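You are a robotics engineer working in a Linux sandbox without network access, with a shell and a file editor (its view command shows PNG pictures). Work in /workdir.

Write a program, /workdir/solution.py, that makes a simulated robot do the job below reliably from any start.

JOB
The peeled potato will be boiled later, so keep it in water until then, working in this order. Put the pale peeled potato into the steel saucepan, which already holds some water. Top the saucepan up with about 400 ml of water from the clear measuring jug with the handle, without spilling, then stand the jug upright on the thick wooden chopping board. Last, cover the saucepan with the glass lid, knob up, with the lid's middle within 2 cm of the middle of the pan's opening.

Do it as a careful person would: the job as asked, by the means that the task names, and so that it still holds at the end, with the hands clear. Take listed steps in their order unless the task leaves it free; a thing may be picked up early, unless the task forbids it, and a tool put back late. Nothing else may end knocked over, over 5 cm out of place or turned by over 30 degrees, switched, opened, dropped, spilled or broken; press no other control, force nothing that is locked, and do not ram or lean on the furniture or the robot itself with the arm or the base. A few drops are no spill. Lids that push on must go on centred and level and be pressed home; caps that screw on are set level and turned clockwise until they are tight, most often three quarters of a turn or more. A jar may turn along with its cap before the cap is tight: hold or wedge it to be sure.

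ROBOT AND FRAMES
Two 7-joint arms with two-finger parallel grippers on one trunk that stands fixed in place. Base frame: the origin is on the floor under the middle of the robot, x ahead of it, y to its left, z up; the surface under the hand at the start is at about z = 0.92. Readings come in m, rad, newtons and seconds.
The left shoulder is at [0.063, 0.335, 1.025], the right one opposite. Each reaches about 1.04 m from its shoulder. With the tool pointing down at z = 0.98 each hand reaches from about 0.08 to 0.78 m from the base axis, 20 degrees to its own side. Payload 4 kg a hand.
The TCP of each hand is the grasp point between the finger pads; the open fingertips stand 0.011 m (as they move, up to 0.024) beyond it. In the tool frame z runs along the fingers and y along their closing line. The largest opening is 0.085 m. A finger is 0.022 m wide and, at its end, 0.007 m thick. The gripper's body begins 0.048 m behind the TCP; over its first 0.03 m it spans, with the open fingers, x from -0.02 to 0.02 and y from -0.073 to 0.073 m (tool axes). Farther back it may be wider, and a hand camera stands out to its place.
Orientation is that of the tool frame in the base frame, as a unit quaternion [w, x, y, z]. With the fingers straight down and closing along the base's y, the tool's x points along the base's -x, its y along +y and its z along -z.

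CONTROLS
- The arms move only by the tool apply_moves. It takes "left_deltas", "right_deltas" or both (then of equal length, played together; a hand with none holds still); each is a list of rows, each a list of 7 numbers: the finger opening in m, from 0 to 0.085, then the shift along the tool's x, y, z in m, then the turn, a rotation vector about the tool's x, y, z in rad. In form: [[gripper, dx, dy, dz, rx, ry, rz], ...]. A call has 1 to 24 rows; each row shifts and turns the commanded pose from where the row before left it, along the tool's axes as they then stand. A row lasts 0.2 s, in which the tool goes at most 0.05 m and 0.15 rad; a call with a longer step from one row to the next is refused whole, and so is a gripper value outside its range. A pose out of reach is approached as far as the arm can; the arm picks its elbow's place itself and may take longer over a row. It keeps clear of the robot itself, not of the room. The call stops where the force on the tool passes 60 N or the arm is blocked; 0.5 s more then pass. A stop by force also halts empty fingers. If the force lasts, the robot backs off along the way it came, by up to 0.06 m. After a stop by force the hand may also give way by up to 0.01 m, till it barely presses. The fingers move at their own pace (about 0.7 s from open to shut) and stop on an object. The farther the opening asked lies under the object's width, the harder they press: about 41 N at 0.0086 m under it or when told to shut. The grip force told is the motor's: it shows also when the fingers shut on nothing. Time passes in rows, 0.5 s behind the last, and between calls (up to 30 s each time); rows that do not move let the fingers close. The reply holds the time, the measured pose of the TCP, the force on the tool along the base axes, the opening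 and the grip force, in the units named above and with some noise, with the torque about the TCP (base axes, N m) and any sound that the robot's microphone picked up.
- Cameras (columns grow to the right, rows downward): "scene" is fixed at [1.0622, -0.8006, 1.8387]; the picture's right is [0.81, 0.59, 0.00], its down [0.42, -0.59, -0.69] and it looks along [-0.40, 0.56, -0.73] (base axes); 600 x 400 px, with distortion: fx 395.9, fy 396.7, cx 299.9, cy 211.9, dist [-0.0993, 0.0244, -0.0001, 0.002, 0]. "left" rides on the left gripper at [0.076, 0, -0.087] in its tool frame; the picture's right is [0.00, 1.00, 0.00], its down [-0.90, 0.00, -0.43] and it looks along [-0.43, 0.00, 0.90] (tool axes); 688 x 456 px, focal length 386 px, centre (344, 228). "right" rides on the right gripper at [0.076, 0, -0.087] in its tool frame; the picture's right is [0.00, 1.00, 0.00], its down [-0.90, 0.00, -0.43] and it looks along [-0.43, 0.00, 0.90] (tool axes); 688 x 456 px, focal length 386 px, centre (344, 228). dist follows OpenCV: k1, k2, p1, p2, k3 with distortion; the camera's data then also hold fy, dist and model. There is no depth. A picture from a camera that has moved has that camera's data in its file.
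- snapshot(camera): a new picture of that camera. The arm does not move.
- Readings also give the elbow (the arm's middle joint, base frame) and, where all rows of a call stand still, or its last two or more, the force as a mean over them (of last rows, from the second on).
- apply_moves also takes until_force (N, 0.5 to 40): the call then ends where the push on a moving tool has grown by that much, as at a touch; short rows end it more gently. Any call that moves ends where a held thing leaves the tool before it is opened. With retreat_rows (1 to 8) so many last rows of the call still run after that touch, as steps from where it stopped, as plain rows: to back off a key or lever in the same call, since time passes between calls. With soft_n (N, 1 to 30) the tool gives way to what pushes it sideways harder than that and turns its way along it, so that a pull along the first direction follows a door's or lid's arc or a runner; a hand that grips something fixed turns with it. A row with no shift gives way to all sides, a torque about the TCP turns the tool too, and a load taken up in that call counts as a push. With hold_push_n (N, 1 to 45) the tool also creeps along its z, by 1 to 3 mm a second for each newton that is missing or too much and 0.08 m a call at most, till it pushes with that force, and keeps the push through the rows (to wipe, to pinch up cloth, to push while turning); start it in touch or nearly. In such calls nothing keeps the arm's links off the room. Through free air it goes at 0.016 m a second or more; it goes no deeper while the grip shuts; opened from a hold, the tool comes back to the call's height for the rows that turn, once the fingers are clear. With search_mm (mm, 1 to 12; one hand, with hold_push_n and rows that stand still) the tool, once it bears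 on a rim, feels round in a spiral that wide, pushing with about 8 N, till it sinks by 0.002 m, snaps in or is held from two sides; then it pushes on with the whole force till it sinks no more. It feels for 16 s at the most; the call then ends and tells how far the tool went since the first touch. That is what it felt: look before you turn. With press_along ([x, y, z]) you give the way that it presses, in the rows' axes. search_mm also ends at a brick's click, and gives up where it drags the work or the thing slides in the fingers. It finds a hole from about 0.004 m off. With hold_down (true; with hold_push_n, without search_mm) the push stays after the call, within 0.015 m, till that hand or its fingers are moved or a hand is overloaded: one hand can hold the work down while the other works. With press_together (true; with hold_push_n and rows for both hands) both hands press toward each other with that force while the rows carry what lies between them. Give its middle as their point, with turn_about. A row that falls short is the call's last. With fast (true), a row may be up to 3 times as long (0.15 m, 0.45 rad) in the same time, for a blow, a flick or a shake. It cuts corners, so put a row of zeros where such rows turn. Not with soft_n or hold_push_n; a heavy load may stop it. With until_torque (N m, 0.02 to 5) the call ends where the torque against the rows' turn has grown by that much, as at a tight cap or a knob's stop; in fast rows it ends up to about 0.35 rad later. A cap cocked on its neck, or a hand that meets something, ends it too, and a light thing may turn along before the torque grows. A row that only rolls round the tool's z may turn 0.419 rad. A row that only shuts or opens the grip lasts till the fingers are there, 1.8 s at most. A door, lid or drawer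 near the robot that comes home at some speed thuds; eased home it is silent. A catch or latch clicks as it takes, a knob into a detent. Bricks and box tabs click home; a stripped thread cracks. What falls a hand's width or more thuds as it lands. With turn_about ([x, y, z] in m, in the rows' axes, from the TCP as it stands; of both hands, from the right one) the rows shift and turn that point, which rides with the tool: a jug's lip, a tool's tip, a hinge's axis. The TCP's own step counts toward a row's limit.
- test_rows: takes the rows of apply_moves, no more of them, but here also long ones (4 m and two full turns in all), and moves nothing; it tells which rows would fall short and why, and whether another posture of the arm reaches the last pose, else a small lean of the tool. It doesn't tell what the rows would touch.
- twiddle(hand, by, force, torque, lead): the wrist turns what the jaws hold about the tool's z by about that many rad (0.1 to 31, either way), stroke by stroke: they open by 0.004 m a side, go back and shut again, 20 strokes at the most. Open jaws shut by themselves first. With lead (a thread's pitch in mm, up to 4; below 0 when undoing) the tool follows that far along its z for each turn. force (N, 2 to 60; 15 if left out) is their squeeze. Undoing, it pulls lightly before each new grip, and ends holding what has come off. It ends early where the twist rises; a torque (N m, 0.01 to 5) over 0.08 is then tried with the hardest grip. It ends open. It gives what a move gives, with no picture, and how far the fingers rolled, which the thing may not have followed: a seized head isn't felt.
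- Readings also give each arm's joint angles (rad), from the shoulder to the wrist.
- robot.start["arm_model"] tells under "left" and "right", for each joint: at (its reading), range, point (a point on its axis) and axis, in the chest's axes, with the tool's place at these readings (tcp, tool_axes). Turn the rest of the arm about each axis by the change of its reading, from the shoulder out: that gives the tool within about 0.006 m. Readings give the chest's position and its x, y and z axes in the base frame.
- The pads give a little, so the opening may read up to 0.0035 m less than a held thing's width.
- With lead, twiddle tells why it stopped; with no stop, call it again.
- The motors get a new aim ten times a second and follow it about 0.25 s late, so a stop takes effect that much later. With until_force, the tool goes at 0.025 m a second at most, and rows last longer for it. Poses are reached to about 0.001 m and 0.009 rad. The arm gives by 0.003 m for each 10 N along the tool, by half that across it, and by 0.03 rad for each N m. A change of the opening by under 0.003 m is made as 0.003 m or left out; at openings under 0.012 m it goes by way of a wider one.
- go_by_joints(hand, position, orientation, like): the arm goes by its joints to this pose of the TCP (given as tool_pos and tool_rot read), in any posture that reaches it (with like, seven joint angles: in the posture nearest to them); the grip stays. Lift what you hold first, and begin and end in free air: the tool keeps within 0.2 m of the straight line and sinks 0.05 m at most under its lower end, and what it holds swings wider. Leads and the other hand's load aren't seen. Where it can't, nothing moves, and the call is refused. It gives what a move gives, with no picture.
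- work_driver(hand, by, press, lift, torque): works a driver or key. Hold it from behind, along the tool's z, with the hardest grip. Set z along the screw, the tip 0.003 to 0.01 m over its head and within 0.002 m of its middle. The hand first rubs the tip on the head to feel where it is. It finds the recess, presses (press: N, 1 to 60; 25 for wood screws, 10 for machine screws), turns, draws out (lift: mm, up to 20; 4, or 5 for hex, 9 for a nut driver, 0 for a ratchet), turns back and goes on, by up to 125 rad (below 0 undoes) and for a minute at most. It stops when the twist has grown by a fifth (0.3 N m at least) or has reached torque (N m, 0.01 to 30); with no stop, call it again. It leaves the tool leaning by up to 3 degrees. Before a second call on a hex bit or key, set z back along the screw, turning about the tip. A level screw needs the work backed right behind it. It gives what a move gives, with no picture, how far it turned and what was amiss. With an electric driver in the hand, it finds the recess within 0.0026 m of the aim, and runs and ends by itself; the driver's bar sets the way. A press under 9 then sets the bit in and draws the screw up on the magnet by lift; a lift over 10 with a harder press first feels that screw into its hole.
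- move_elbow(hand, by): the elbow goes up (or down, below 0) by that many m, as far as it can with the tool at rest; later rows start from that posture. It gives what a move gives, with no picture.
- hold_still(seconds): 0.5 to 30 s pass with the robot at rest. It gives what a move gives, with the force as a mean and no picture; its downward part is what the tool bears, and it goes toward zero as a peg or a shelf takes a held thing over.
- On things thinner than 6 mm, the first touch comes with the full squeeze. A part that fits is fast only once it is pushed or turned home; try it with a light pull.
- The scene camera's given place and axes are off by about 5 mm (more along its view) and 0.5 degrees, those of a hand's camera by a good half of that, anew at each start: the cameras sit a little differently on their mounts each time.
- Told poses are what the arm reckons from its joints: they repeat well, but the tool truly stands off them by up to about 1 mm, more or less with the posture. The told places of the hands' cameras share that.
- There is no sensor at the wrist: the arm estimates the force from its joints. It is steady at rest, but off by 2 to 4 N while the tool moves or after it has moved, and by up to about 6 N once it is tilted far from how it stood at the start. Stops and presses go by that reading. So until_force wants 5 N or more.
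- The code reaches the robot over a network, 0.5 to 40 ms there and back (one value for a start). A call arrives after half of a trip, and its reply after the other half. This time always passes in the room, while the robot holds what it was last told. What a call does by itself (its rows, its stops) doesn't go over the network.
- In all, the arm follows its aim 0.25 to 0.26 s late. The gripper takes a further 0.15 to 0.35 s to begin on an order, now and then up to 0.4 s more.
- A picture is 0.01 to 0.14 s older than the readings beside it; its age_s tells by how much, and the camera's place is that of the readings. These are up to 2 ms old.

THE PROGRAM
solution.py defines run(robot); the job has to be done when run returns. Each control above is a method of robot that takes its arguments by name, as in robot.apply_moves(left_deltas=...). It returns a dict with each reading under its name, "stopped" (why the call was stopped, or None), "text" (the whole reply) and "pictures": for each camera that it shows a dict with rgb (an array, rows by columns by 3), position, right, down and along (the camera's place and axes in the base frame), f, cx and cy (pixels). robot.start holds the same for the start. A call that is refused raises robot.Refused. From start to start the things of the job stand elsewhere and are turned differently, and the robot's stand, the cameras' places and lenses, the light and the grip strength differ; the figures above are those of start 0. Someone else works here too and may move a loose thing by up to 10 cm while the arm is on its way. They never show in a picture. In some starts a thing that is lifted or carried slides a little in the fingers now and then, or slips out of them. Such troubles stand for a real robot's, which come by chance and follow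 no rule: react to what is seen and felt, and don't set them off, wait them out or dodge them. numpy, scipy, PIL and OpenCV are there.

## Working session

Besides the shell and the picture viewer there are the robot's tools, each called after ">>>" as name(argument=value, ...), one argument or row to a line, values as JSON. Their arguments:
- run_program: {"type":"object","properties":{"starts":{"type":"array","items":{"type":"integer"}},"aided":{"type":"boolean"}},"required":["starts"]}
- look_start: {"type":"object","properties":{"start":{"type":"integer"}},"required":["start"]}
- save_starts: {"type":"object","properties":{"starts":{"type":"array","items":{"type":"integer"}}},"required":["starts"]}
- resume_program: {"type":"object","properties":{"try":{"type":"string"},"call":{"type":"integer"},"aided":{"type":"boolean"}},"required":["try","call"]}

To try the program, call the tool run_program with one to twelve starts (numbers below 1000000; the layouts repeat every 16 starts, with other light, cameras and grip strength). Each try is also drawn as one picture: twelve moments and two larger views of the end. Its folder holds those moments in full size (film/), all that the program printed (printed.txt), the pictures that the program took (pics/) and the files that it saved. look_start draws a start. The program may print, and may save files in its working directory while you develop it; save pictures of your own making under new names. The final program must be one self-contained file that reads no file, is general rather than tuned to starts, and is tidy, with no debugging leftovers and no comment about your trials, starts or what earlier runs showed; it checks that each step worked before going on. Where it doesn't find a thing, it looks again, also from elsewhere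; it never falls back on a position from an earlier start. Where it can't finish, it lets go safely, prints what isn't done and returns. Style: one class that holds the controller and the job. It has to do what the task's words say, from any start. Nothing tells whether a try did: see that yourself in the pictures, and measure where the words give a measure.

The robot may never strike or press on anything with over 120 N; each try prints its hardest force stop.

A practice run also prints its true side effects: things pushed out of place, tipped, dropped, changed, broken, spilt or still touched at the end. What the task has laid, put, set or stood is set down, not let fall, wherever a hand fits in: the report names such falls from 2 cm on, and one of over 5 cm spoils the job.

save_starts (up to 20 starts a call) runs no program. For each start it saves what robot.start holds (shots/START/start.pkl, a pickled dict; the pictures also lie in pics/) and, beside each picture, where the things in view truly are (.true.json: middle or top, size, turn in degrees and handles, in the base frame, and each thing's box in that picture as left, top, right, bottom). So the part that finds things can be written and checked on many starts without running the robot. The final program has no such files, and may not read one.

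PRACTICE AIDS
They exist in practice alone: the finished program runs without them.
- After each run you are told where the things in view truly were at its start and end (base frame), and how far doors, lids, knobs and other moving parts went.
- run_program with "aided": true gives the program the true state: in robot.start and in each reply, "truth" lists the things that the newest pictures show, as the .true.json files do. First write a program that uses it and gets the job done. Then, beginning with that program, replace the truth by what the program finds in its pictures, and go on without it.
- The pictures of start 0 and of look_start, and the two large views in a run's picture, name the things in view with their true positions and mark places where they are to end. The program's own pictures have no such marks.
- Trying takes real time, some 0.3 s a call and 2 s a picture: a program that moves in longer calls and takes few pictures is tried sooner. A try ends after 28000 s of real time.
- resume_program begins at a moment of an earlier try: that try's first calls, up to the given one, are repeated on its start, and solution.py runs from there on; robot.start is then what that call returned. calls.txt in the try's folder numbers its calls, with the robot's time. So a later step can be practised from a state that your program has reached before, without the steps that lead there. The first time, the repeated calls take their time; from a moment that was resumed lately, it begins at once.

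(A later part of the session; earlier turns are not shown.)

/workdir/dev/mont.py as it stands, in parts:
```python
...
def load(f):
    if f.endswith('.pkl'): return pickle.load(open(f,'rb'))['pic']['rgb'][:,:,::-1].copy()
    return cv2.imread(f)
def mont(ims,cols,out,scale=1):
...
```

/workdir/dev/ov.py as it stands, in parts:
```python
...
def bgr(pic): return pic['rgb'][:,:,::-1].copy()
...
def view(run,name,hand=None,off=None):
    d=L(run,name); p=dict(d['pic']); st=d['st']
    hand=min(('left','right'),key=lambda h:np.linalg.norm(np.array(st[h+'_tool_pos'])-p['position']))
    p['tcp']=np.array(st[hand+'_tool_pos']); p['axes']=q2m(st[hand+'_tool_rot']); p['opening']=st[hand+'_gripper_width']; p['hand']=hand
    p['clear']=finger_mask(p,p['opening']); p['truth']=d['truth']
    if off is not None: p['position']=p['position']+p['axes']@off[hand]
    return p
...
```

View /tmp/m.png

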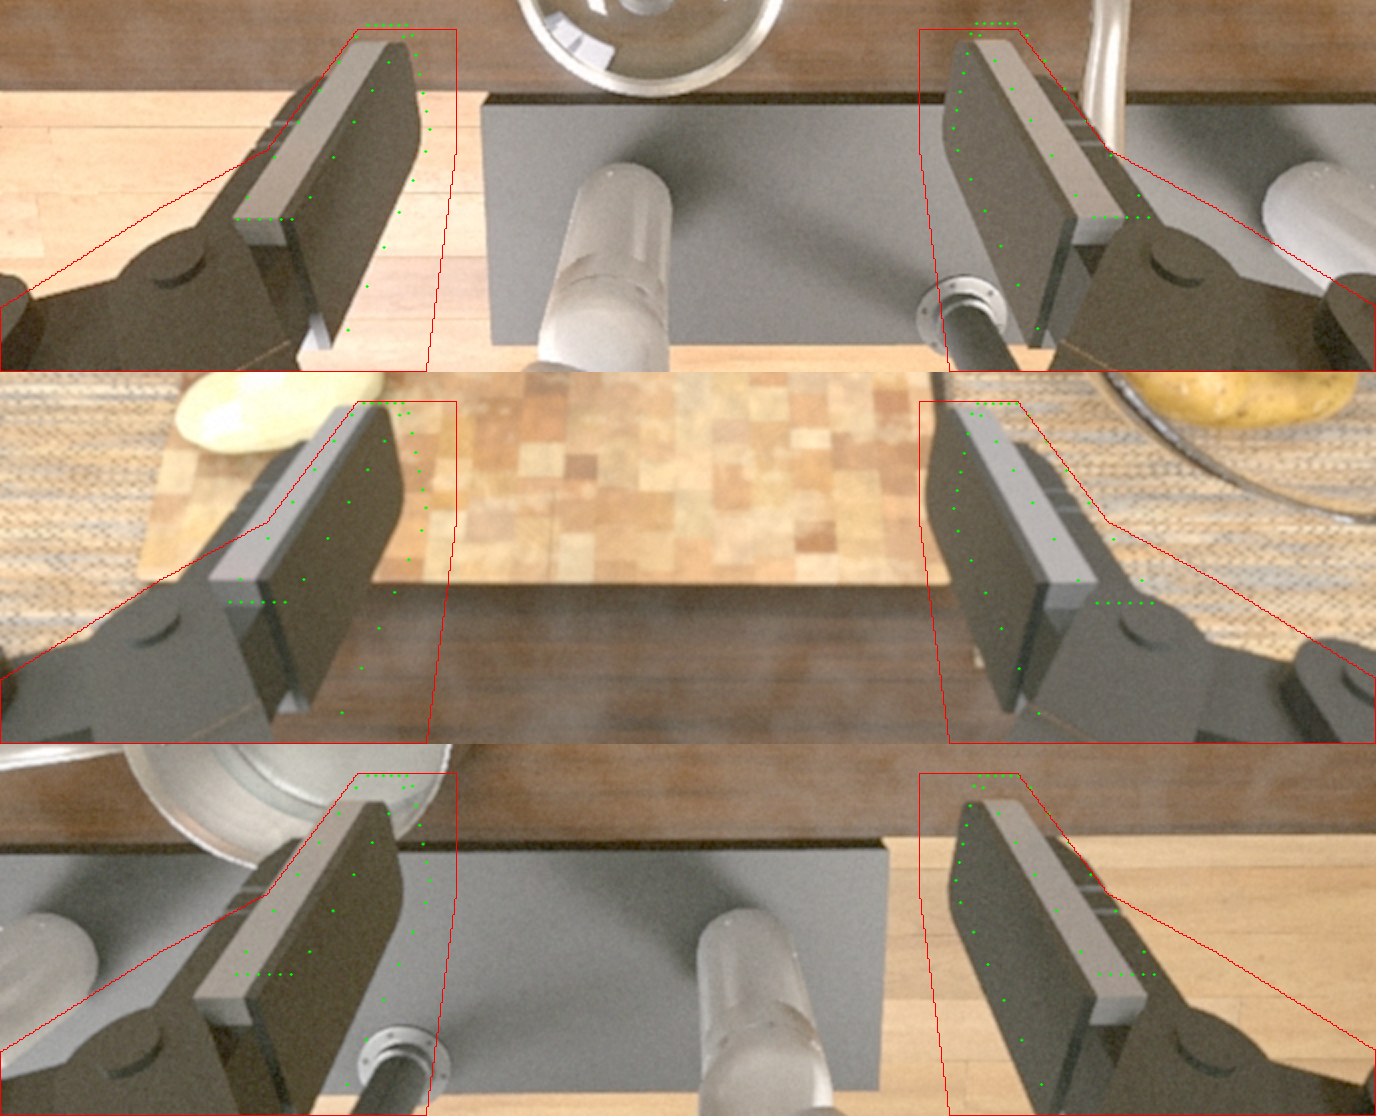

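```bash
cd /workdir; ls; ls dev runs; cat dev/base.py; cat dev/v_core.py; cat dev/ov.py
```

```text
__pycache__
dev
pics
runs
shots
solution.py
start0
dev:
base.py
e1.py
e2.py
e3.py
e4.py
e5.py
e6.py
geo.py
mont.py
ov.py
v_core.py

runs:
002_start0
003_start0
004_start6
005_start0
006_start0
006_start1
006_start11
006_start2
006_start3
006_start4
006_start7
006_start8
007_start3
008_start3
009_start3
import numpy as np, pickle, cv2
from scipy.spatial.transform import Rotation as Rot
rad=np.radians
UP=np.array([0,0,1.])
def q2m(q): return Rot.from_quat([q[1],q[2],q[3],q[0]]).as_matrix()
def m2q(m):
    q=Rot.from_matrix(m).as_quat(); return [float(q[3]),float(q[0]),float(q[1]),float(q[2])]
def rv(v): return Rot.from_rotvec(v).as_matrix()
def Rz(a): return rv([0,0,a])
def hd(a): return np.array([np.cos(a),np.sin(a),0])
def wrap(a): return (a+np.pi)%(2*np.pi)-np.pi
R0=np.diag([1.,-1,-1])
CAMP=np.array([0.076,0,-0.087]); CAMA=np.array([-0.43,0,0.903]); CT=np.arcsin(0.43)
SH={'left':np.array([0.063,0.335,1.025]),'right':np.array([0.063,-0.335,1.025])}
def unit(v): v=np.array(v,float); return v/np.linalg.norm(v)
def tool(az,lean=0,toward=None):
    """fingers down, camera on side az, fingers leaning to point toward `toward`"""
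    toward=az if toward is None else toward
    return rv(np.cross(hd(toward),UP)*lean)@Rz(az)@R0
def split(R):
    ax=np.cross(-UP,R[:,2]); s=np.linalg.norm(ax)
    t=ax/s*np.arctan2(s,-R[2,2]) if s>1e-9 else np.zeros(3)
    x=rv(-t)@R[:,0]
    return np.arctan2(x[1],x[0]),t
def view_pose(target,dist,R):
    return np.array(target)-dist*(R@CAMA)-R@CAMP,R
class Base:
    def __init__(s,robot):
        s.r=robot; s.st=robot.start; s.grip={'left':0.085,'right':0.085}; s.n=0
        s.truth={}
        s.upd(robot.start)
    def upd(s,d):
        s.st={**s.st,**d}
        for t in (d.get('truth') or []):
            if isinstance(t,dict): s.truth[t['name']]=t
        return d
    def pose(s,h): return np.array(s.st[h+'_tool_pos']),q2m(s.st[h+'_tool_rot'])
    def bearing(s,h,p): d=p-SH[h]; return np.arctan2(d[1],d[0])
    def rows(s,h,path):
        p,R=s.pose(h); out=[]
        for p1,R1 in path:
            out.append([s.grip[h],*(R.T@(p1-p)),*Rot.from_matrix(R.T@R1).as_rotvec()]); p,R=p1,R1
        return [[float(x) for x in r] for r in out]
    def line(s,h,p1,R1,v=0.04,w=0.13,ease=False,start=None):
        p,R=s.pose(h) if start is None else start
        a0,t0=split(R); a1,t1=split(R1)
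        mid=s.bearing(h,p)+(1 if h=='right' else -1)*s.st[h+'_joint angles'][6]*(0.5 if start is None else 0)
        a0=mid+wrap(a0-mid); b=s.bearing(h,p1); a1=b+wrap(a1-b)
        n=max(np.linalg.norm(p1-p)/v,np.hypot(a1-a0,np.linalg.norm(t1-t0))/w)
        n=max(1,int(np.ceil(n*(1.57 if ease else 1))))
        u=np.arange(1,n+1)/n
        if ease: u=(1-np.cos(np.pi*u))/2
        return [(p+(p1-p)*k,rv(t0+(t1-t0)*k)@Rz(a0+(a1-a0)*k)@R0) for k in u]
    def play(s,h,rows,**k):
        for i in range(0,len(rows),24):
            d=s.upd(s.r.apply_moves(**{h+'_deltas':rows[i:i+24]},**k))
            if d['stopped']: print('stopped',d['stopped']); break
        return d
    def move(s,h,p,R=None,v=0.04,w=0.13,ease=False,**k):
        if R is None: R=s.pose(h)[1]
        p=np.array(p,float)
        d=s.play(h,s.rows(h,s.line(h,p,R,v,w,ease)),**k)
        p1,R1=s.pose(h)
        e=np.linalg.norm(p1-p); a=np.linalg.norm(Rot.from_matrix(R.T@R1).as_rotvec())
        if e>0.004 or a>0.03: print('short',h,round(e,4),round(a,3),s.st[h+'_joint angles'])
        return d
    def setgrip(s,h,g):
        s.grip[h]=g
        return s.play(h,[[g,0,0,0,0,0,0]])
    def tell(s,h,tag):
        t=s.st
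        print(tag,t['clock'],t[h+'_tool_pos'],'F',t[h+'_ft_force'],'T',t[h+'_wrist_torque'],'w',t[h+'_gripper_width'],t[h+'_grasp_force'],'q',np.round(t[h+'_joint angles'],2).tolist())
    def snap(s,c,name=None):
        d=s.upd(s.r.snapshot(camera=c)); p=d['pictures'][c]
        if name: pickle.dump({'pic':p,'truth':dict(s.truth),'st':{k:v for k,v in s.st.items() if k not in('pictures','truth')}},open(name+'.pkl','wb'))
        return p
import cv2
import numpy as np
from scipy.spatial.transform import Rotation

rad = np.radians
UP = np.array([0.0, 0.0, 1.0])
TABLE = 0.92


def unit(v):
    return v / np.linalg.norm(v, axis=-1, keepdims=True)


def wrap(angle):
    return (angle + np.pi) % (2 * np.pi) - np.pi


def heading(angle):
    """Level unit vector(s) at an azimuth."""
    angle = np.asarray(angle, float)
    return np.stack([np.cos(angle), np.sin(angle), np.zeros_like(angle)], -1)


def azimuth(v):
    return np.arctan2(v[..., 1], v[..., 0])


def turn(rotvec):
    return Rotation.from_rotvec(rotvec).as_matrix()


def project(pic, points):
    """Pixel (column, row) of points; those behind the camera land far outside."""
    d = points - pic["position"]
    depth = np.maximum(d @ pic["along"], 1e-3)
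    x, y = d @ pic["right"] / depth, d @ pic["down"] / depth
    return pic["cx"] - 0.5 + pic["f"] * x, pic["cy"] - 0.5 + pic["f"] * y


def backproject(pic, u, v, height):
    """Where the rays of pixels meet a level plane."""
    x = (np.asarray(u, float)[..., None] + 0.5 - pic["cx"]) / pic["f"]
    y = (np.asarray(v, float)[..., None] + 0.5 - pic["cy"]) / pic["f"]
    ray = pic["along"] + x * pic["right"] + y * pic["down"]
    return pic["position"] + ray * (height - pic["position"][2]) / np.minimum(ray[..., 2:], -1e-3)


def sample(image, u, v):
    """Image values at pixels (arrays of one shape); zero outside."""
    maps = [np.clip(a, -9, 9999).astype(np.float32).reshape(-1, a.shape[-1]) for a in (u, v)]
    return cv2.remap(image, *maps, cv2.INTER_LINEAR).reshape(u.shape + image.shape[2:])


def finger_mask(pic, opening):
    """1 where a hand camera sees past its own fingers."""
    mask = np.ones(pic["rgb"].shape[:2], np.uint8)
    gap = max(2900 * opening / 2 - 8, 0)
    tip = np.interp(opening, [0.0, 0.05, 0.085], [258, 262, 284])
    outline = np.array([[gap, tip], [gap + 50, tip], [gap + 95, tip + 60], [gap + 150, tip + 90],
                        [gap + 290, 460], [gap + 15, 460], [gap, tip + 60]])
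    for side in (-1, 1):
        cv2.fillPoly(mask, [np.int32(outline * [side, 1] + [pic["cx"], 0])], 0)
    return mask.astype(np.float32)


def edge_field(pic, blur):
    """Per pixel: edge direction as a double-angle vector of length 0 to 1, and visibility."""
    fields = pic.setdefault("fields", {})
    if not fields:
        image = cv2.GaussianBlur(pic["rgb"].astype(np.float32), (0, 0), 0.8)
        gx, gy = cv2.Sobel(image, -1, 1, 0), cv2.Sobel(image, -1, 0, 1)
        tensor = np.dstack([(gx * gx - gy * gy).sum(2), (2 * gx * gy).sum(2), (gx * gx + gy * gy).sum(2)])
        tensor = cv2.GaussianBlur(tensor, (0, 0), 1.0)
        energy = tensor[..., 2]
        scale = cv2.dilate(energy, np.ones((5, 5))) + 2.0 * np.percentile(energy, 25) + 100.0
        fields[0] = np.dstack([tensor[..., :2] / scale[..., None], np.ones_like(scale)]) * pic["clear"][..., None]
    if blur not in fields:
        fields[blur] = cv2.GaussianBlur(fields[0], (0, 0), blur)
    return fields[blur]


def edge_support(pic, points, tangents, blur=0):
    """How well the picture has an edge along each curve point (-1 to 1), and whether it is seen."""
    u, v = project(pic, points)
    du, dv = project(pic, points + 1e-4 * tangents)
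    du, dv = du - u, dv - v
    field = sample(edge_field(pic, blur), u, v)
    along = field[..., 0] * (dv * dv - du * du) - field[..., 1] * 2 * du * dv
    return along / (du * du + dv * dv + 1e-12), field[..., 2]


def edge_score(pic, points, tangents):
    """Mean edge support over the part of a curve in view; low if little is in view."""
    support, seen = edge_support(pic, points, tangents)
    return float(support.sum() / max(seen.sum(), 0.4 * seen.size))


def fit(score, guess, spread, blurs=(6, 4, 3, 2, 1, 1, 0, 0, 0, 0), samples=400):
    """Cross-entropy search for the parameters that maximise score(parameter rows, blur)."""
    random = np.random.default_rng(0)
    mean, spread = np.array(guess, float), np.array(spread, float)
    root = np.diag(spread)
    for blur in blurs:
        rows = mean + random.standard_normal((samples, len(mean))) @ root.T
        rows[0] = mean
        best = rows[np.argsort(-score(rows, blur))[:max(samples // 16, 12)]]
        steps = best - mean
        mean = best.mean(0)
        cover = np.atleast_2d(np.cov(best.T)) + 0.3 * steps.T @ steps / len(best)
        root = np.linalg.cholesky(cover + np.diag((0.02 * spread) ** 2))
    return mean


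def circle(centres, radius, count=60):
    """Points and tangents of level circles; centres is (..., 3)."""
    angles = np.arange(count) * 2 * np.pi / count
    points = centres[..., None, :] + np.asarray(radius)[..., None, None] * heading(angles)
    return points, np.broadcast_to(heading(angles + np.pi / 2), points.shape)


def segments(ends, count):
    """Points and tangents along straight lines, given as (..., line, 2, 3)."""
    ends = np.asarray(ends, float)
    first, step = ends[..., :1, :], ends[..., 1:, :] - ends[..., :1, :]
    points = first + step * ((np.arange(count) + 0.5) / count)[:, None]
    shape = ends.shape[:-3] + (-1, 3)
    return points.reshape(shape), np.broadcast_to(unit(step), points.shape).reshape(shape)


def join(*curves):
    return tuple(np.concatenate(part, -2) for part in zip(*curves))
import sys; sys.path.insert(0,'/workdir/dev')
from geo import *; from mont import *; from base import *
def L(run,name): return pickle.load(open(f'/workdir/runs/{run}/{name}.pkl','rb'))
def jugtruth(d):
    j=d['truth']['measuring jug']; psi=rad(j['yaw']); c=np.array(j['centre'])-0.0165*hd(psi); c[2]=j['foot_top_z'][0]; return c,psi
def circ(c,r,n=60): a=np.linspace(0,2*np.pi,n,endpoint=False); return np.array(c)+r*np.stack([np.cos(a),np.sin(a),0*a],1)
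def dots(im,pic,P,col,s=1):
    for u,v in project(pic,P):
        if abs(u)<3000 and abs(v)<3000: cv2.circle(im,(int(round((u-.5)*s*16)),int(round((v-.5)*s*16))),14,col,-1,cv2.LINE_AA,4)
def bgr(pic): return pic['rgb'][:,:,::-1].copy()
from v_core import *
def view(run,name,hand=None,off=None):
    d=L(run,name); p=dict(d['pic']); st=d['st']
    hand=min(('left','right'),key=lambda h:np.linalg.norm(np.array(st[h+'_tool_pos'])-p['position']))
    p['tcp']=np.array(st[hand+'_tool_pos']); p['axes']=q2m(st[hand+'_tool_rot']); p['opening']=st[hand+'_gripper_width']; p['hand']=hand
    p['clear']=finger_mask(p,p['opening']); p['truth']=d['truth']
    if off is not None: p['position']=p['position']+p['axes']@off[hand]
    return p
def dots(im,pic,P,col,s=1):
    U,V=project(pic,np.asarray(P).reshape(-1,3))
    for u,v in zip(U,V):
        if abs(u)<3000 and abs(v)<3000: cv2.circle(im,(int(round(((u+.5)*s-.5)*16)),int(round(((v+.5)*s-.5)*16))),14,col,-1,cv2.LINE_AA,4)
```

```bash
cd /workdir; cat dev/e5.py; cat dev/geo.py dev/mont.py; ls runs/006_start0
```

```text
def margin(h,p,R):
    w=p-0.3095*R[:,2]-SH[h]; d=np.linalg.norm(w); a,f=0.4208,0.3143
    if d>0.728: return 0.728-d-0.01
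    u=w/d; n=unit(UP-u*u[2]); x=(d*d+a*a-f*f)/(2*d); e=u*x+n*np.sqrt(max(a*a-x*x,0)); fa=unit(w-e)
    j6=np.arccos(fa@R[:,2]); j7=np.arccos(np.clip(unit(fa-R[:,2]*(fa@R[:,2]))@R[:,0],-1,1))
    return min((0.728-d)*8,2.0-j6,(2.95-j7)*0.5)
def both(b,pl,pr):
    L=b.rows('left',b.line('left',*pl,v=0.045,w=0.14)); Rr=b.rows('right',b.line('right',*pr,v=0.045,w=0.14)); n=max(len(L),len(Rr))
    L+=[[b.grip['left']]+[0.]*6]*(n-len(L)); Rr+=[[b.grip['right']]+[0.]*6]*(n-len(Rr))
    for i in range(0,n,24): b.upd(b.r.apply_moves(left_deltas=L[i:i+24],right_deltas=Rr[i:i+24]))
def cam_at(c,az,out): R=tool(az,CT+out); return np.array(c)-R@CAMP,R
def look_pose(b,h,t,dist):
    t=np.array(t); az=b.bearing(h,t)
    for out in rad([0,5,10,15,20,25,30,40]):
        p,R=view_pose(t,dist,tool(az,CT+out))
        if margin(h,p,R)>0.08: break
    return p,R
def run(robot):
    b=Base(robot); H='right'; L='left'
    T=b.truth
    def jug():
        j=T['measuring jug']; psi=rad(j['yaw']); c=np.array(j['centre'])-0.0165*hd(psi); c[2]=0.92; return c,psi
    def pan():
        pn=T['saucepan']; c=np.array(pn['centre'])-0.083*hd(rad(pn['yaw'])); c[2]=1.017; return c,rad(pn['yaw'])
    def rep(name,h=H,what='measuring jug'):
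        b.snap(h,name); j=T[what]; t=b.st
        print(name,j['centre'],j['yaw'],'tilt',j['tilt'],'tcp',t[h+'_tool_pos'],'w',t[h+'_gripper_width'],t[h+'_grasp_force'],'F',t[h+'_ft_force'],'q',np.round(t[h+'_joint angles'],1).tolist())
    def park(h): s=1 if h==L else -1; return cam_at([0.47,s*0.42,1.40],0,rad(-8))
    both(b,cam_at([0.46,0.27,1.42],0,rad(-10)),cam_at([0.46,-0.27,1.42],0,rad(-10))); b.snap(L,'near_l'); b.snap(H,'near_r'); b.snap('scene','near_s')
    both(b,cam_at([0.60,0.20,1.40],0,rad(20)),cam_at([0.60,-0.20,1.40],0,rad(20))); b.snap(L,'far_l'); b.snap(H,'far_r')
    both(b,look_pose(b,L,pan()[0],0.33),park(H)); b.snap(L,'pan_top')
    def approach(h,what,tag,plan,steps,op):
        for k in range(4):
            c0=np.array(T[what]['centre']); g,R=plan()
            if k: b.move(h,b.pose(h)[0]+0.04*UP)
            for i,d in enumerate(steps):
                if i==len(steps)-1: b.setgrip(h,op)
                b.move(h,g-d*R[:,2],R,v=0.03 if i else 0.04,**({'until_force':8} if d==0 else {})); rep(f'{tag}_hover{k}{i}',h,what)
                if np.linalg.norm(np.array(T[what]['centre'])-c0)>0.005: print('MOVED',what,'at',d,np.array(T[what]['centre'])-c0); b.grip[h]=0.085; break
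            else: return g,R
    def pplan():
        t=T['peeled potato']; c=np.array(t['centre']); yaw=rad(t['yaw']); best=None
        for az in (yaw,yaw+np.pi):
            for lean in rad([0,5,10,15,20,25,30,35,40]):
                z=tool(0,lean,b.bearing(L,c))[:,2]; y=unit(np.cross(z,hd(az))); R=np.column_stack([np.cross(y,z),y,z])
                g=c+0.003*UP+abs(y[2])*0.03*UP
                m=min(margin(L,g,R),margin(L,g-0.09*z,R))
                if m>0.05 and np.sin(az)>0 and (best is None or lean<best[0]): best=(lean,g,R,az)
        return best[1:3]
    g,R=approach(L,'peeled potato','pot',pplan,[0.12,0.08,0.055,0],0.085); az=split(R)[0]
    b.setgrip(L,0); b.move(L,g-0.06*R[:,2]+0.04*UP,R,v=0.02); rep('pot_lift',L,'peeled potato')
    pc,_=pan(); R=tool(az)
    b.move(L,pc+0.08*UP,R,ease=True); rep('pot_over',L,'peeled potato'); 
    pc,_=pan()
    b.move(L,[pc[0],pc[1],0.985],R,v=0.02); b.move(L,[pc[0],pc[1],0.945],R,v=0.005,until_force=7); rep('pot_in',L,'peeled potato')
    b.setgrip(L,0.075); b.move(L,pc+0.08*UP,R,v=0.03); b.grip[L]=0.085
    b.move(L,*look_pose(b,L,pc,0.33)); rep('pot_done',L,'peeled potato')
    # jug
    c,psi=jug()
    both(b,park(L),look_pose(b,H,c,0.42)); rep('jug_top')
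    c,psi=jug(); pc,ph=pan(); bd=np.array(T['chopping board']['centre'])+[-0.142,-0.142,0.02]
    def hold(c,psi,sg,cs):
        a=psi+sg*rad(42); return c+0.0575*hd(a)+0.12*UP,tool(a+cs*np.pi/2,rad(4),a+np.pi)
    s=rad(110) if abs(wrap(ph+rad(70)))>rad(40) else rad(130)
    def pp(th,sg,cs):
        g,R=hold(np.zeros(3),s+np.pi,sg,cs); lip=0.069*hd(s)+0.145*UP; M=rv(np.cross(UP,hd(s))*th)
        z=np.interp(th,rad([0,30,45,60,80]),[0.17,0.09,0.055,0.04,0.035])
        Lp=pc-hd(s)*np.interp(th,rad([0,30,45]),[0.07,0.055,0.045])+z*UP
        return Lp+M@(g-lip),M@R
    def score(v):
        return min(margin(H,*hold(c+0.1*UP,psi,*v)),*[margin(H,*pp(th,*v)) for th in rad([0,40,75])],margin(H,*hold(bd,np.pi-v[0]*rad(42),*v)))+0.05*(v[0]==v[1])
    V=[(1,1),(1,-1),(-1,1),(-1,-1)]; pick=[0]
    def jplan():
        nonlocal c,psi
        c,psi=jug(); print([round(float(score(v)),2) for v in V]); pick[0]=max(V,key=score); print(pick[0])
        return hold(c,psi,*pick[0])
    g,R=approach(H,'measuring jug','jug',jplan,[0.13,0.09,0.06,0],0.035); v=pick[0]; b.setgrip(H,0); rep('jug_shut')
    b.move(H,g+0.11*UP,R,ease=True,v=0.03); rep('jug_lift')
    b.move(H,*pp(0,*v),ease=True); rep('jug_over'); 
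    def sweep(a0,a1,step):
        n=int(np.ceil(abs(a1-a0)/step)); b.play(H,b.rows(H,[pp(rad(a),*v) for a in np.linspace(a0,a1,n+1)[1:]]))
    sweep(0,30,4); sweep(30,50,1.5); sweep(50,70,1); b.upd(robot.hold_still(seconds=2)); rep('jug_70'); b.snap('scene','jug_70_s')
    sweep(70,0,4); rep('jug_back')
    g,R=hold(bd,np.pi-v[0]*rad(42),*v)
    b.move(H,g+0.06*UP,R,ease=True); rep('jug_board')
    b.move(H,g+0.015*UP,R,v=0.02); b.move(H,g-0.01*UP,R,v=0.004,until_force=7); rep('jug_set'); b.setgrip(H,0.035)
    b.move(H,g+0.07*UP,R,v=0.02); b.grip[H]=0.085
    b.move(H,*look_pose(b,H,bd+0.07*UP,0.35)); rep('jug_done')
    # lid
    c=np.array(T['saucepan lid']['centre']); c[2]=0.92
    both(b,look_pose(b,L,c,0.36),park(H)); rep('lid_top',L,'saucepan lid')
    c=np.array(T['saucepan lid']['centre']); c[2]=0.92
    def lplan():
        c=np.array(T['saucepan lid']['centre']); c[2]=0.92
        R=tool(b.bearing(L,c),rad(12)); return c+0.06*UP-0.012*R[:,2]*[1,1,0],R
    g,R=approach(L,'saucepan lid','lid',lplan,[0.11,0.07,0.035,0],0.085); b.setgrip(L,0); b.move(L,g+0.13*UP,R,v=0.03); rep('lid_lift',L,'saucepan lid')
    pc,_=pan(); R=tool(b.bearing(L,pc),rad(12)); g=pc+0.06*UP-0.012*R[:,2]*[1,1,0]
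    b.move(L,g+0.035*UP,R,ease=True); rep('lid_over',L,'saucepan lid'); 
    b.move(L,g-0.02*UP,R,v=0.005,until_force=7); rep('lid_set',L,'saucepan lid'); b.setgrip(L,0.07); b.move(L,g+0.06*UP,R); b.grip[L]=0.085
    b.move(L,*look_pose(b,L,pc,0.33)); rep('lid_done',L,'saucepan lid'); print(pc)
    b.move(L,*park(L)); print('END')
import numpy as np,cv2,pickle
def project(pic,P):
    d=np.asarray(P,float)-pic['position']
    z=d@pic['along']; x=d@pic['right']/z; y=d@pic['down']/z
    if 'dist' in pic:
        k1,k2,p1,p2,k3=pic['dist']; r2=x*x+y*y; g=1+k1*r2+k2*r2**2+k3*r2**3
        x,y=x*g+2*p1*x*y+p2*(r2+2*x*x),y*g+p1*(r2+2*y*y)+2*p2*x*y
    return np.stack([pic['cx']+pic['f']*x,pic['cy']+pic.get('fy',pic['f'])*y],-1)
def ortho(pic,o,ex,ey,xr,yr,res):
    xs=np.arange(xr[0],xr[1],res); ys=np.arange(yr[1],yr[0],-res)
    P=np.array(o)+xs[None,:,None]*np.array(ex)+ys[:,None,None]*np.array(ey)
    uv=project(pic,P).astype(np.float32)-0.5
    return cv2.remap(pic['rgb'][:,:,::-1].copy(),uv[...,0],uv[...,1],cv2.INTER_CUBIC)
def grid(im,xr,yr,res,step=0.01):
    im=im.copy()
    for x in np.arange(np.ceil(xr[0]/step)*step,xr[1],step):
        u=int(round((x-xr[0])/res))
        for y in np.arange(np.ceil(yr[0]/step)*step,yr[1],step):
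            v=int(round((yr[1]-y)/res)); cv2.circle(im,(u,v),1,(0,255,0),-1)
        cv2.putText(im,f'{x*100:.0f}',(u-8,12),0,0.4,(0,255,255))
    for y in np.arange(np.ceil(yr[0]/step)*step,yr[1],step):
        v=int(round((yr[1]-y)/res)); cv2.putText(im,f'{y*100:.0f}',(0,v+4),0,0.4,(0,255,255))
    return im
import sys,cv2,numpy as np,pickle
def load(f):
    if f.endswith('.pkl'): return pickle.load(open(f,'rb'))['pic']['rgb'][:,:,::-1].copy()
    return cv2.imread(f)
def mont(ims,cols,out,scale=1):
    h=max(i.shape[0] for i in ims); w=max(i.shape[1] for i in ims)
    rows=(len(ims)+cols-1)//cols
    m=np.zeros((rows*h,cols*w,3),np.uint8)
    for k,i in enumerate(ims):
        if i.ndim==2: i=cv2.cvtColor(i,cv2.COLOR_GRAY2BGR)
        m[k//cols*h:k//cols*h+i.shape[0],k%cols*w:k%cols*w+i.shape[1]]=i
    if scale!=1: m=cv2.resize(m,None,fx=scale,fy=scale,interpolation=cv2.INTER_AREA if scale<1 else cv2.INTER_CUBIC)
    cv2.imwrite(out,m)
if __name__=='__main__':
    mont([load(f) for f in sys.argv[4:]],int(sys.argv[2]),sys.argv[1],float(sys.argv[3]))
calls.txt
far_l.pkl
far_r.pkl
film
film.png
jug_70.pkl
jug_70_s.pkl
jug_back.pkl
jug_board.pkl
jug_done.pkl
jug_hover00.pkl
jug_hover01.pkl
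jug_hover02.pkl
jug_hover03.pkl
jug_lift.pkl
jug_over.pkl
jug_set.pkl
jug_shut.pkl
jug_top.pkl
lid_done.pkl
lid_hover00.pkl
lid_hover01.pkl
lid_hover02.pkl
lid_hover03.pkl
lid_lift.pkl
lid_over.pkl
lid_set.pkl
lid_top.pkl
near_l.pkl
near_r.pkl
near_s.pkl
pan_top.pkl
pics
pot_done.pkl
pot_hover00.pkl
pot_hover01.pkl
pot_hover02.pkl
pot_hover03.pkl
pot_in.pkl
pot_lift.pkl
pot_over.pkl
printed.txt
solution.py
```

```bash
cd /workdir; mkdir -p /tmp/v; python3 dev/mont.py /tmp/v/a.png 3 0.8 runs/006_start0/{near_l,near_r,pan_top,far_l,far_r,jug_top,jug_hover02,jug_lift,jug_over}.pkl; python3 dev/mont.py /tmp/v/b.png 3 0.8 runs/006_start0/{jug_70,jug_back,jug_board,pot_hover00,pot_hover02,pot_over,lid_top,lid_hover02,lid_over}.pkl
```

```text
(no output)
```

View /tmp/v/a.png

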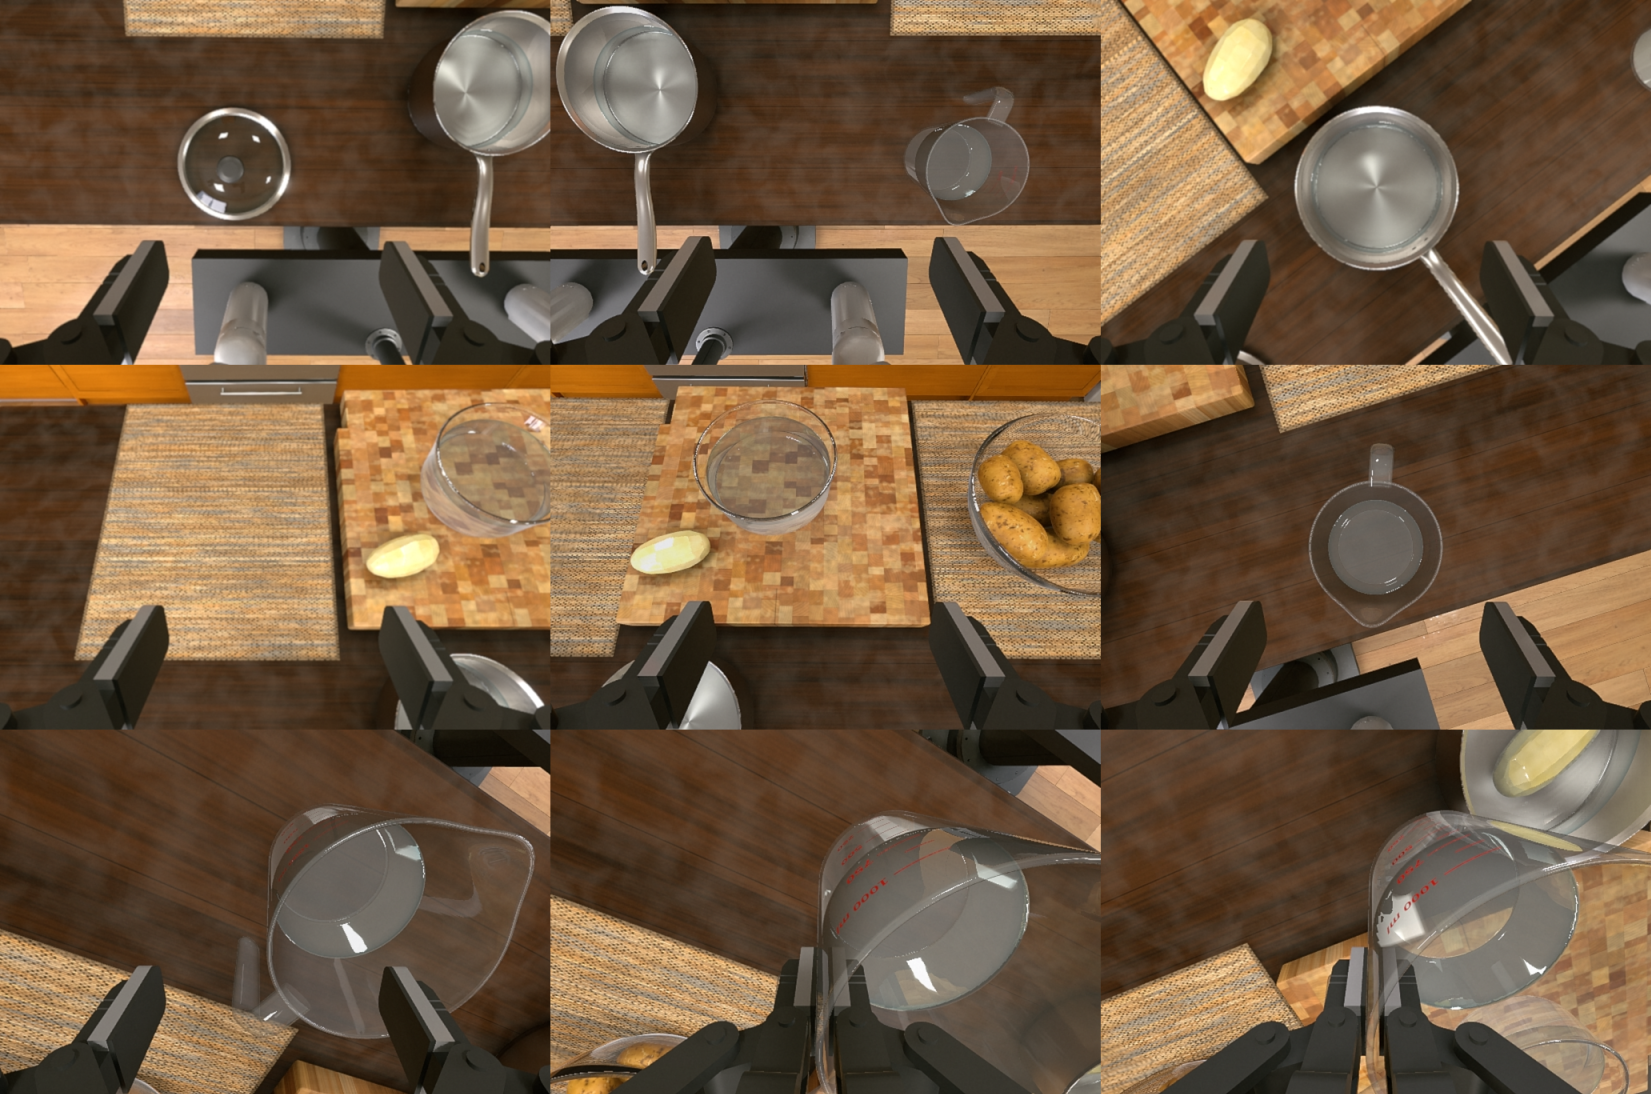

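View /tmp/v/b.png

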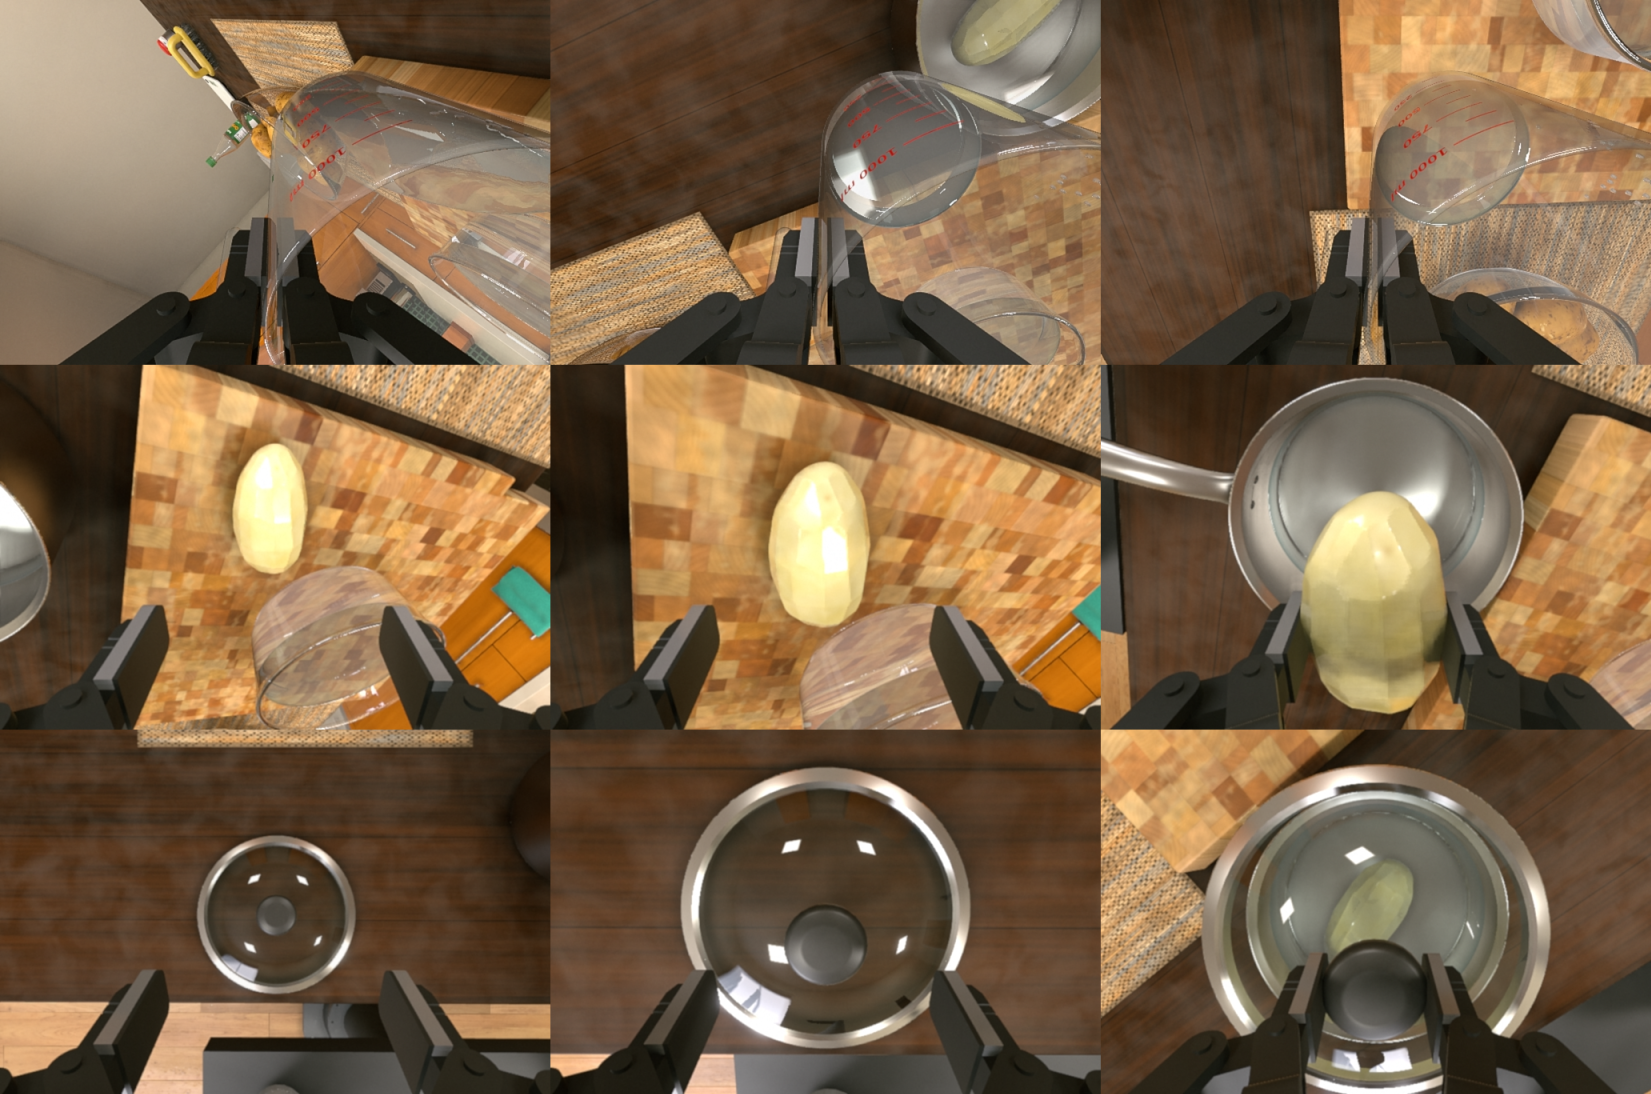

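```bash
cd /workdir; cat > /tmp/v/t1.py <<'E'
import sys; sys.path.insert(0,'/workdir/dev')
from ov import *
import pickle
s=pickle.load(open('shots/0/start.pkl','rb'))
print([ (j['range']) for j in s['arm_model']['right']['joints']] if 'joints' in s['arm_model']['right'] else s['arm_model']['right'])
ims=[]
for r in ['006_start0','006_start4','006_start7']:
    p=view(r,'near_l'); im=bgr(p)
    ims.append(cv2.resize(np.hstack([im[285:435,90:230],im[285:435,460:600]]),None,fx=3,fy=3,interpolation=cv2.INTER_CUBIC))
    p=view(r,'far_r'); im=bgr(p)
    ims.append(cv2.resize(np.hstack([im[285:435,90:230],im[285:435,460:600]]),None,fx=3,fy=3,interpolation=cv2.INTER_CUBIC))
ims=[(255*(i/255.)**0.6).astype(np.uint8) for i in ims]
mont(ims,2,'/tmp/v/a.png')
E
python3 /tmp/v/t1.py
```

```text
{'at': [0.52953, 0.10891, -0.05707, 1.17024, 0.00663, 1.86244, 2.55673], 'range': [[-3.05433, 3.05433], [-2.19911, 2.19911], [-3.05433, 3.05433], [0.03491, 2.53073], [-3.05433, 3.05433], [-2.04204, 2.04204], [-3.05433, 3.05433]], 'point': [[0.06, -0.33, -0.1284], [0.0627, -0.3346, 0.0], [0.0857, -0.3286, 0.2091], [0.1019, -0.3117, 0.4183], [0.2648, -0.1963, 0.4783], [0.3494, -0.1402, 0.5088], [0.3493, -0.14, 0.3413]], 'axis': [[0.0, 0.0, 1.0], [-0.5051, 0.863, 0.0], [-0.0938, -0.0549, -0.9941], [-0.5532, 0.833, 0.0062], [-0.7988, -0.5284, -0.2877], [-0.5517, 0.8341, -0.0001], [-0.0001, 0.0001, 1.0]], 'slides': [False, False, False, False, False, False, False], 'tcp': [0.3493, -0.1401, 0.1993], 'tool_axes': [[-1.0, 0.0004, -0.0001], [0.0004, 1.0, -0.0001], [0.0001, -0.0001, -1.0]]}
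```

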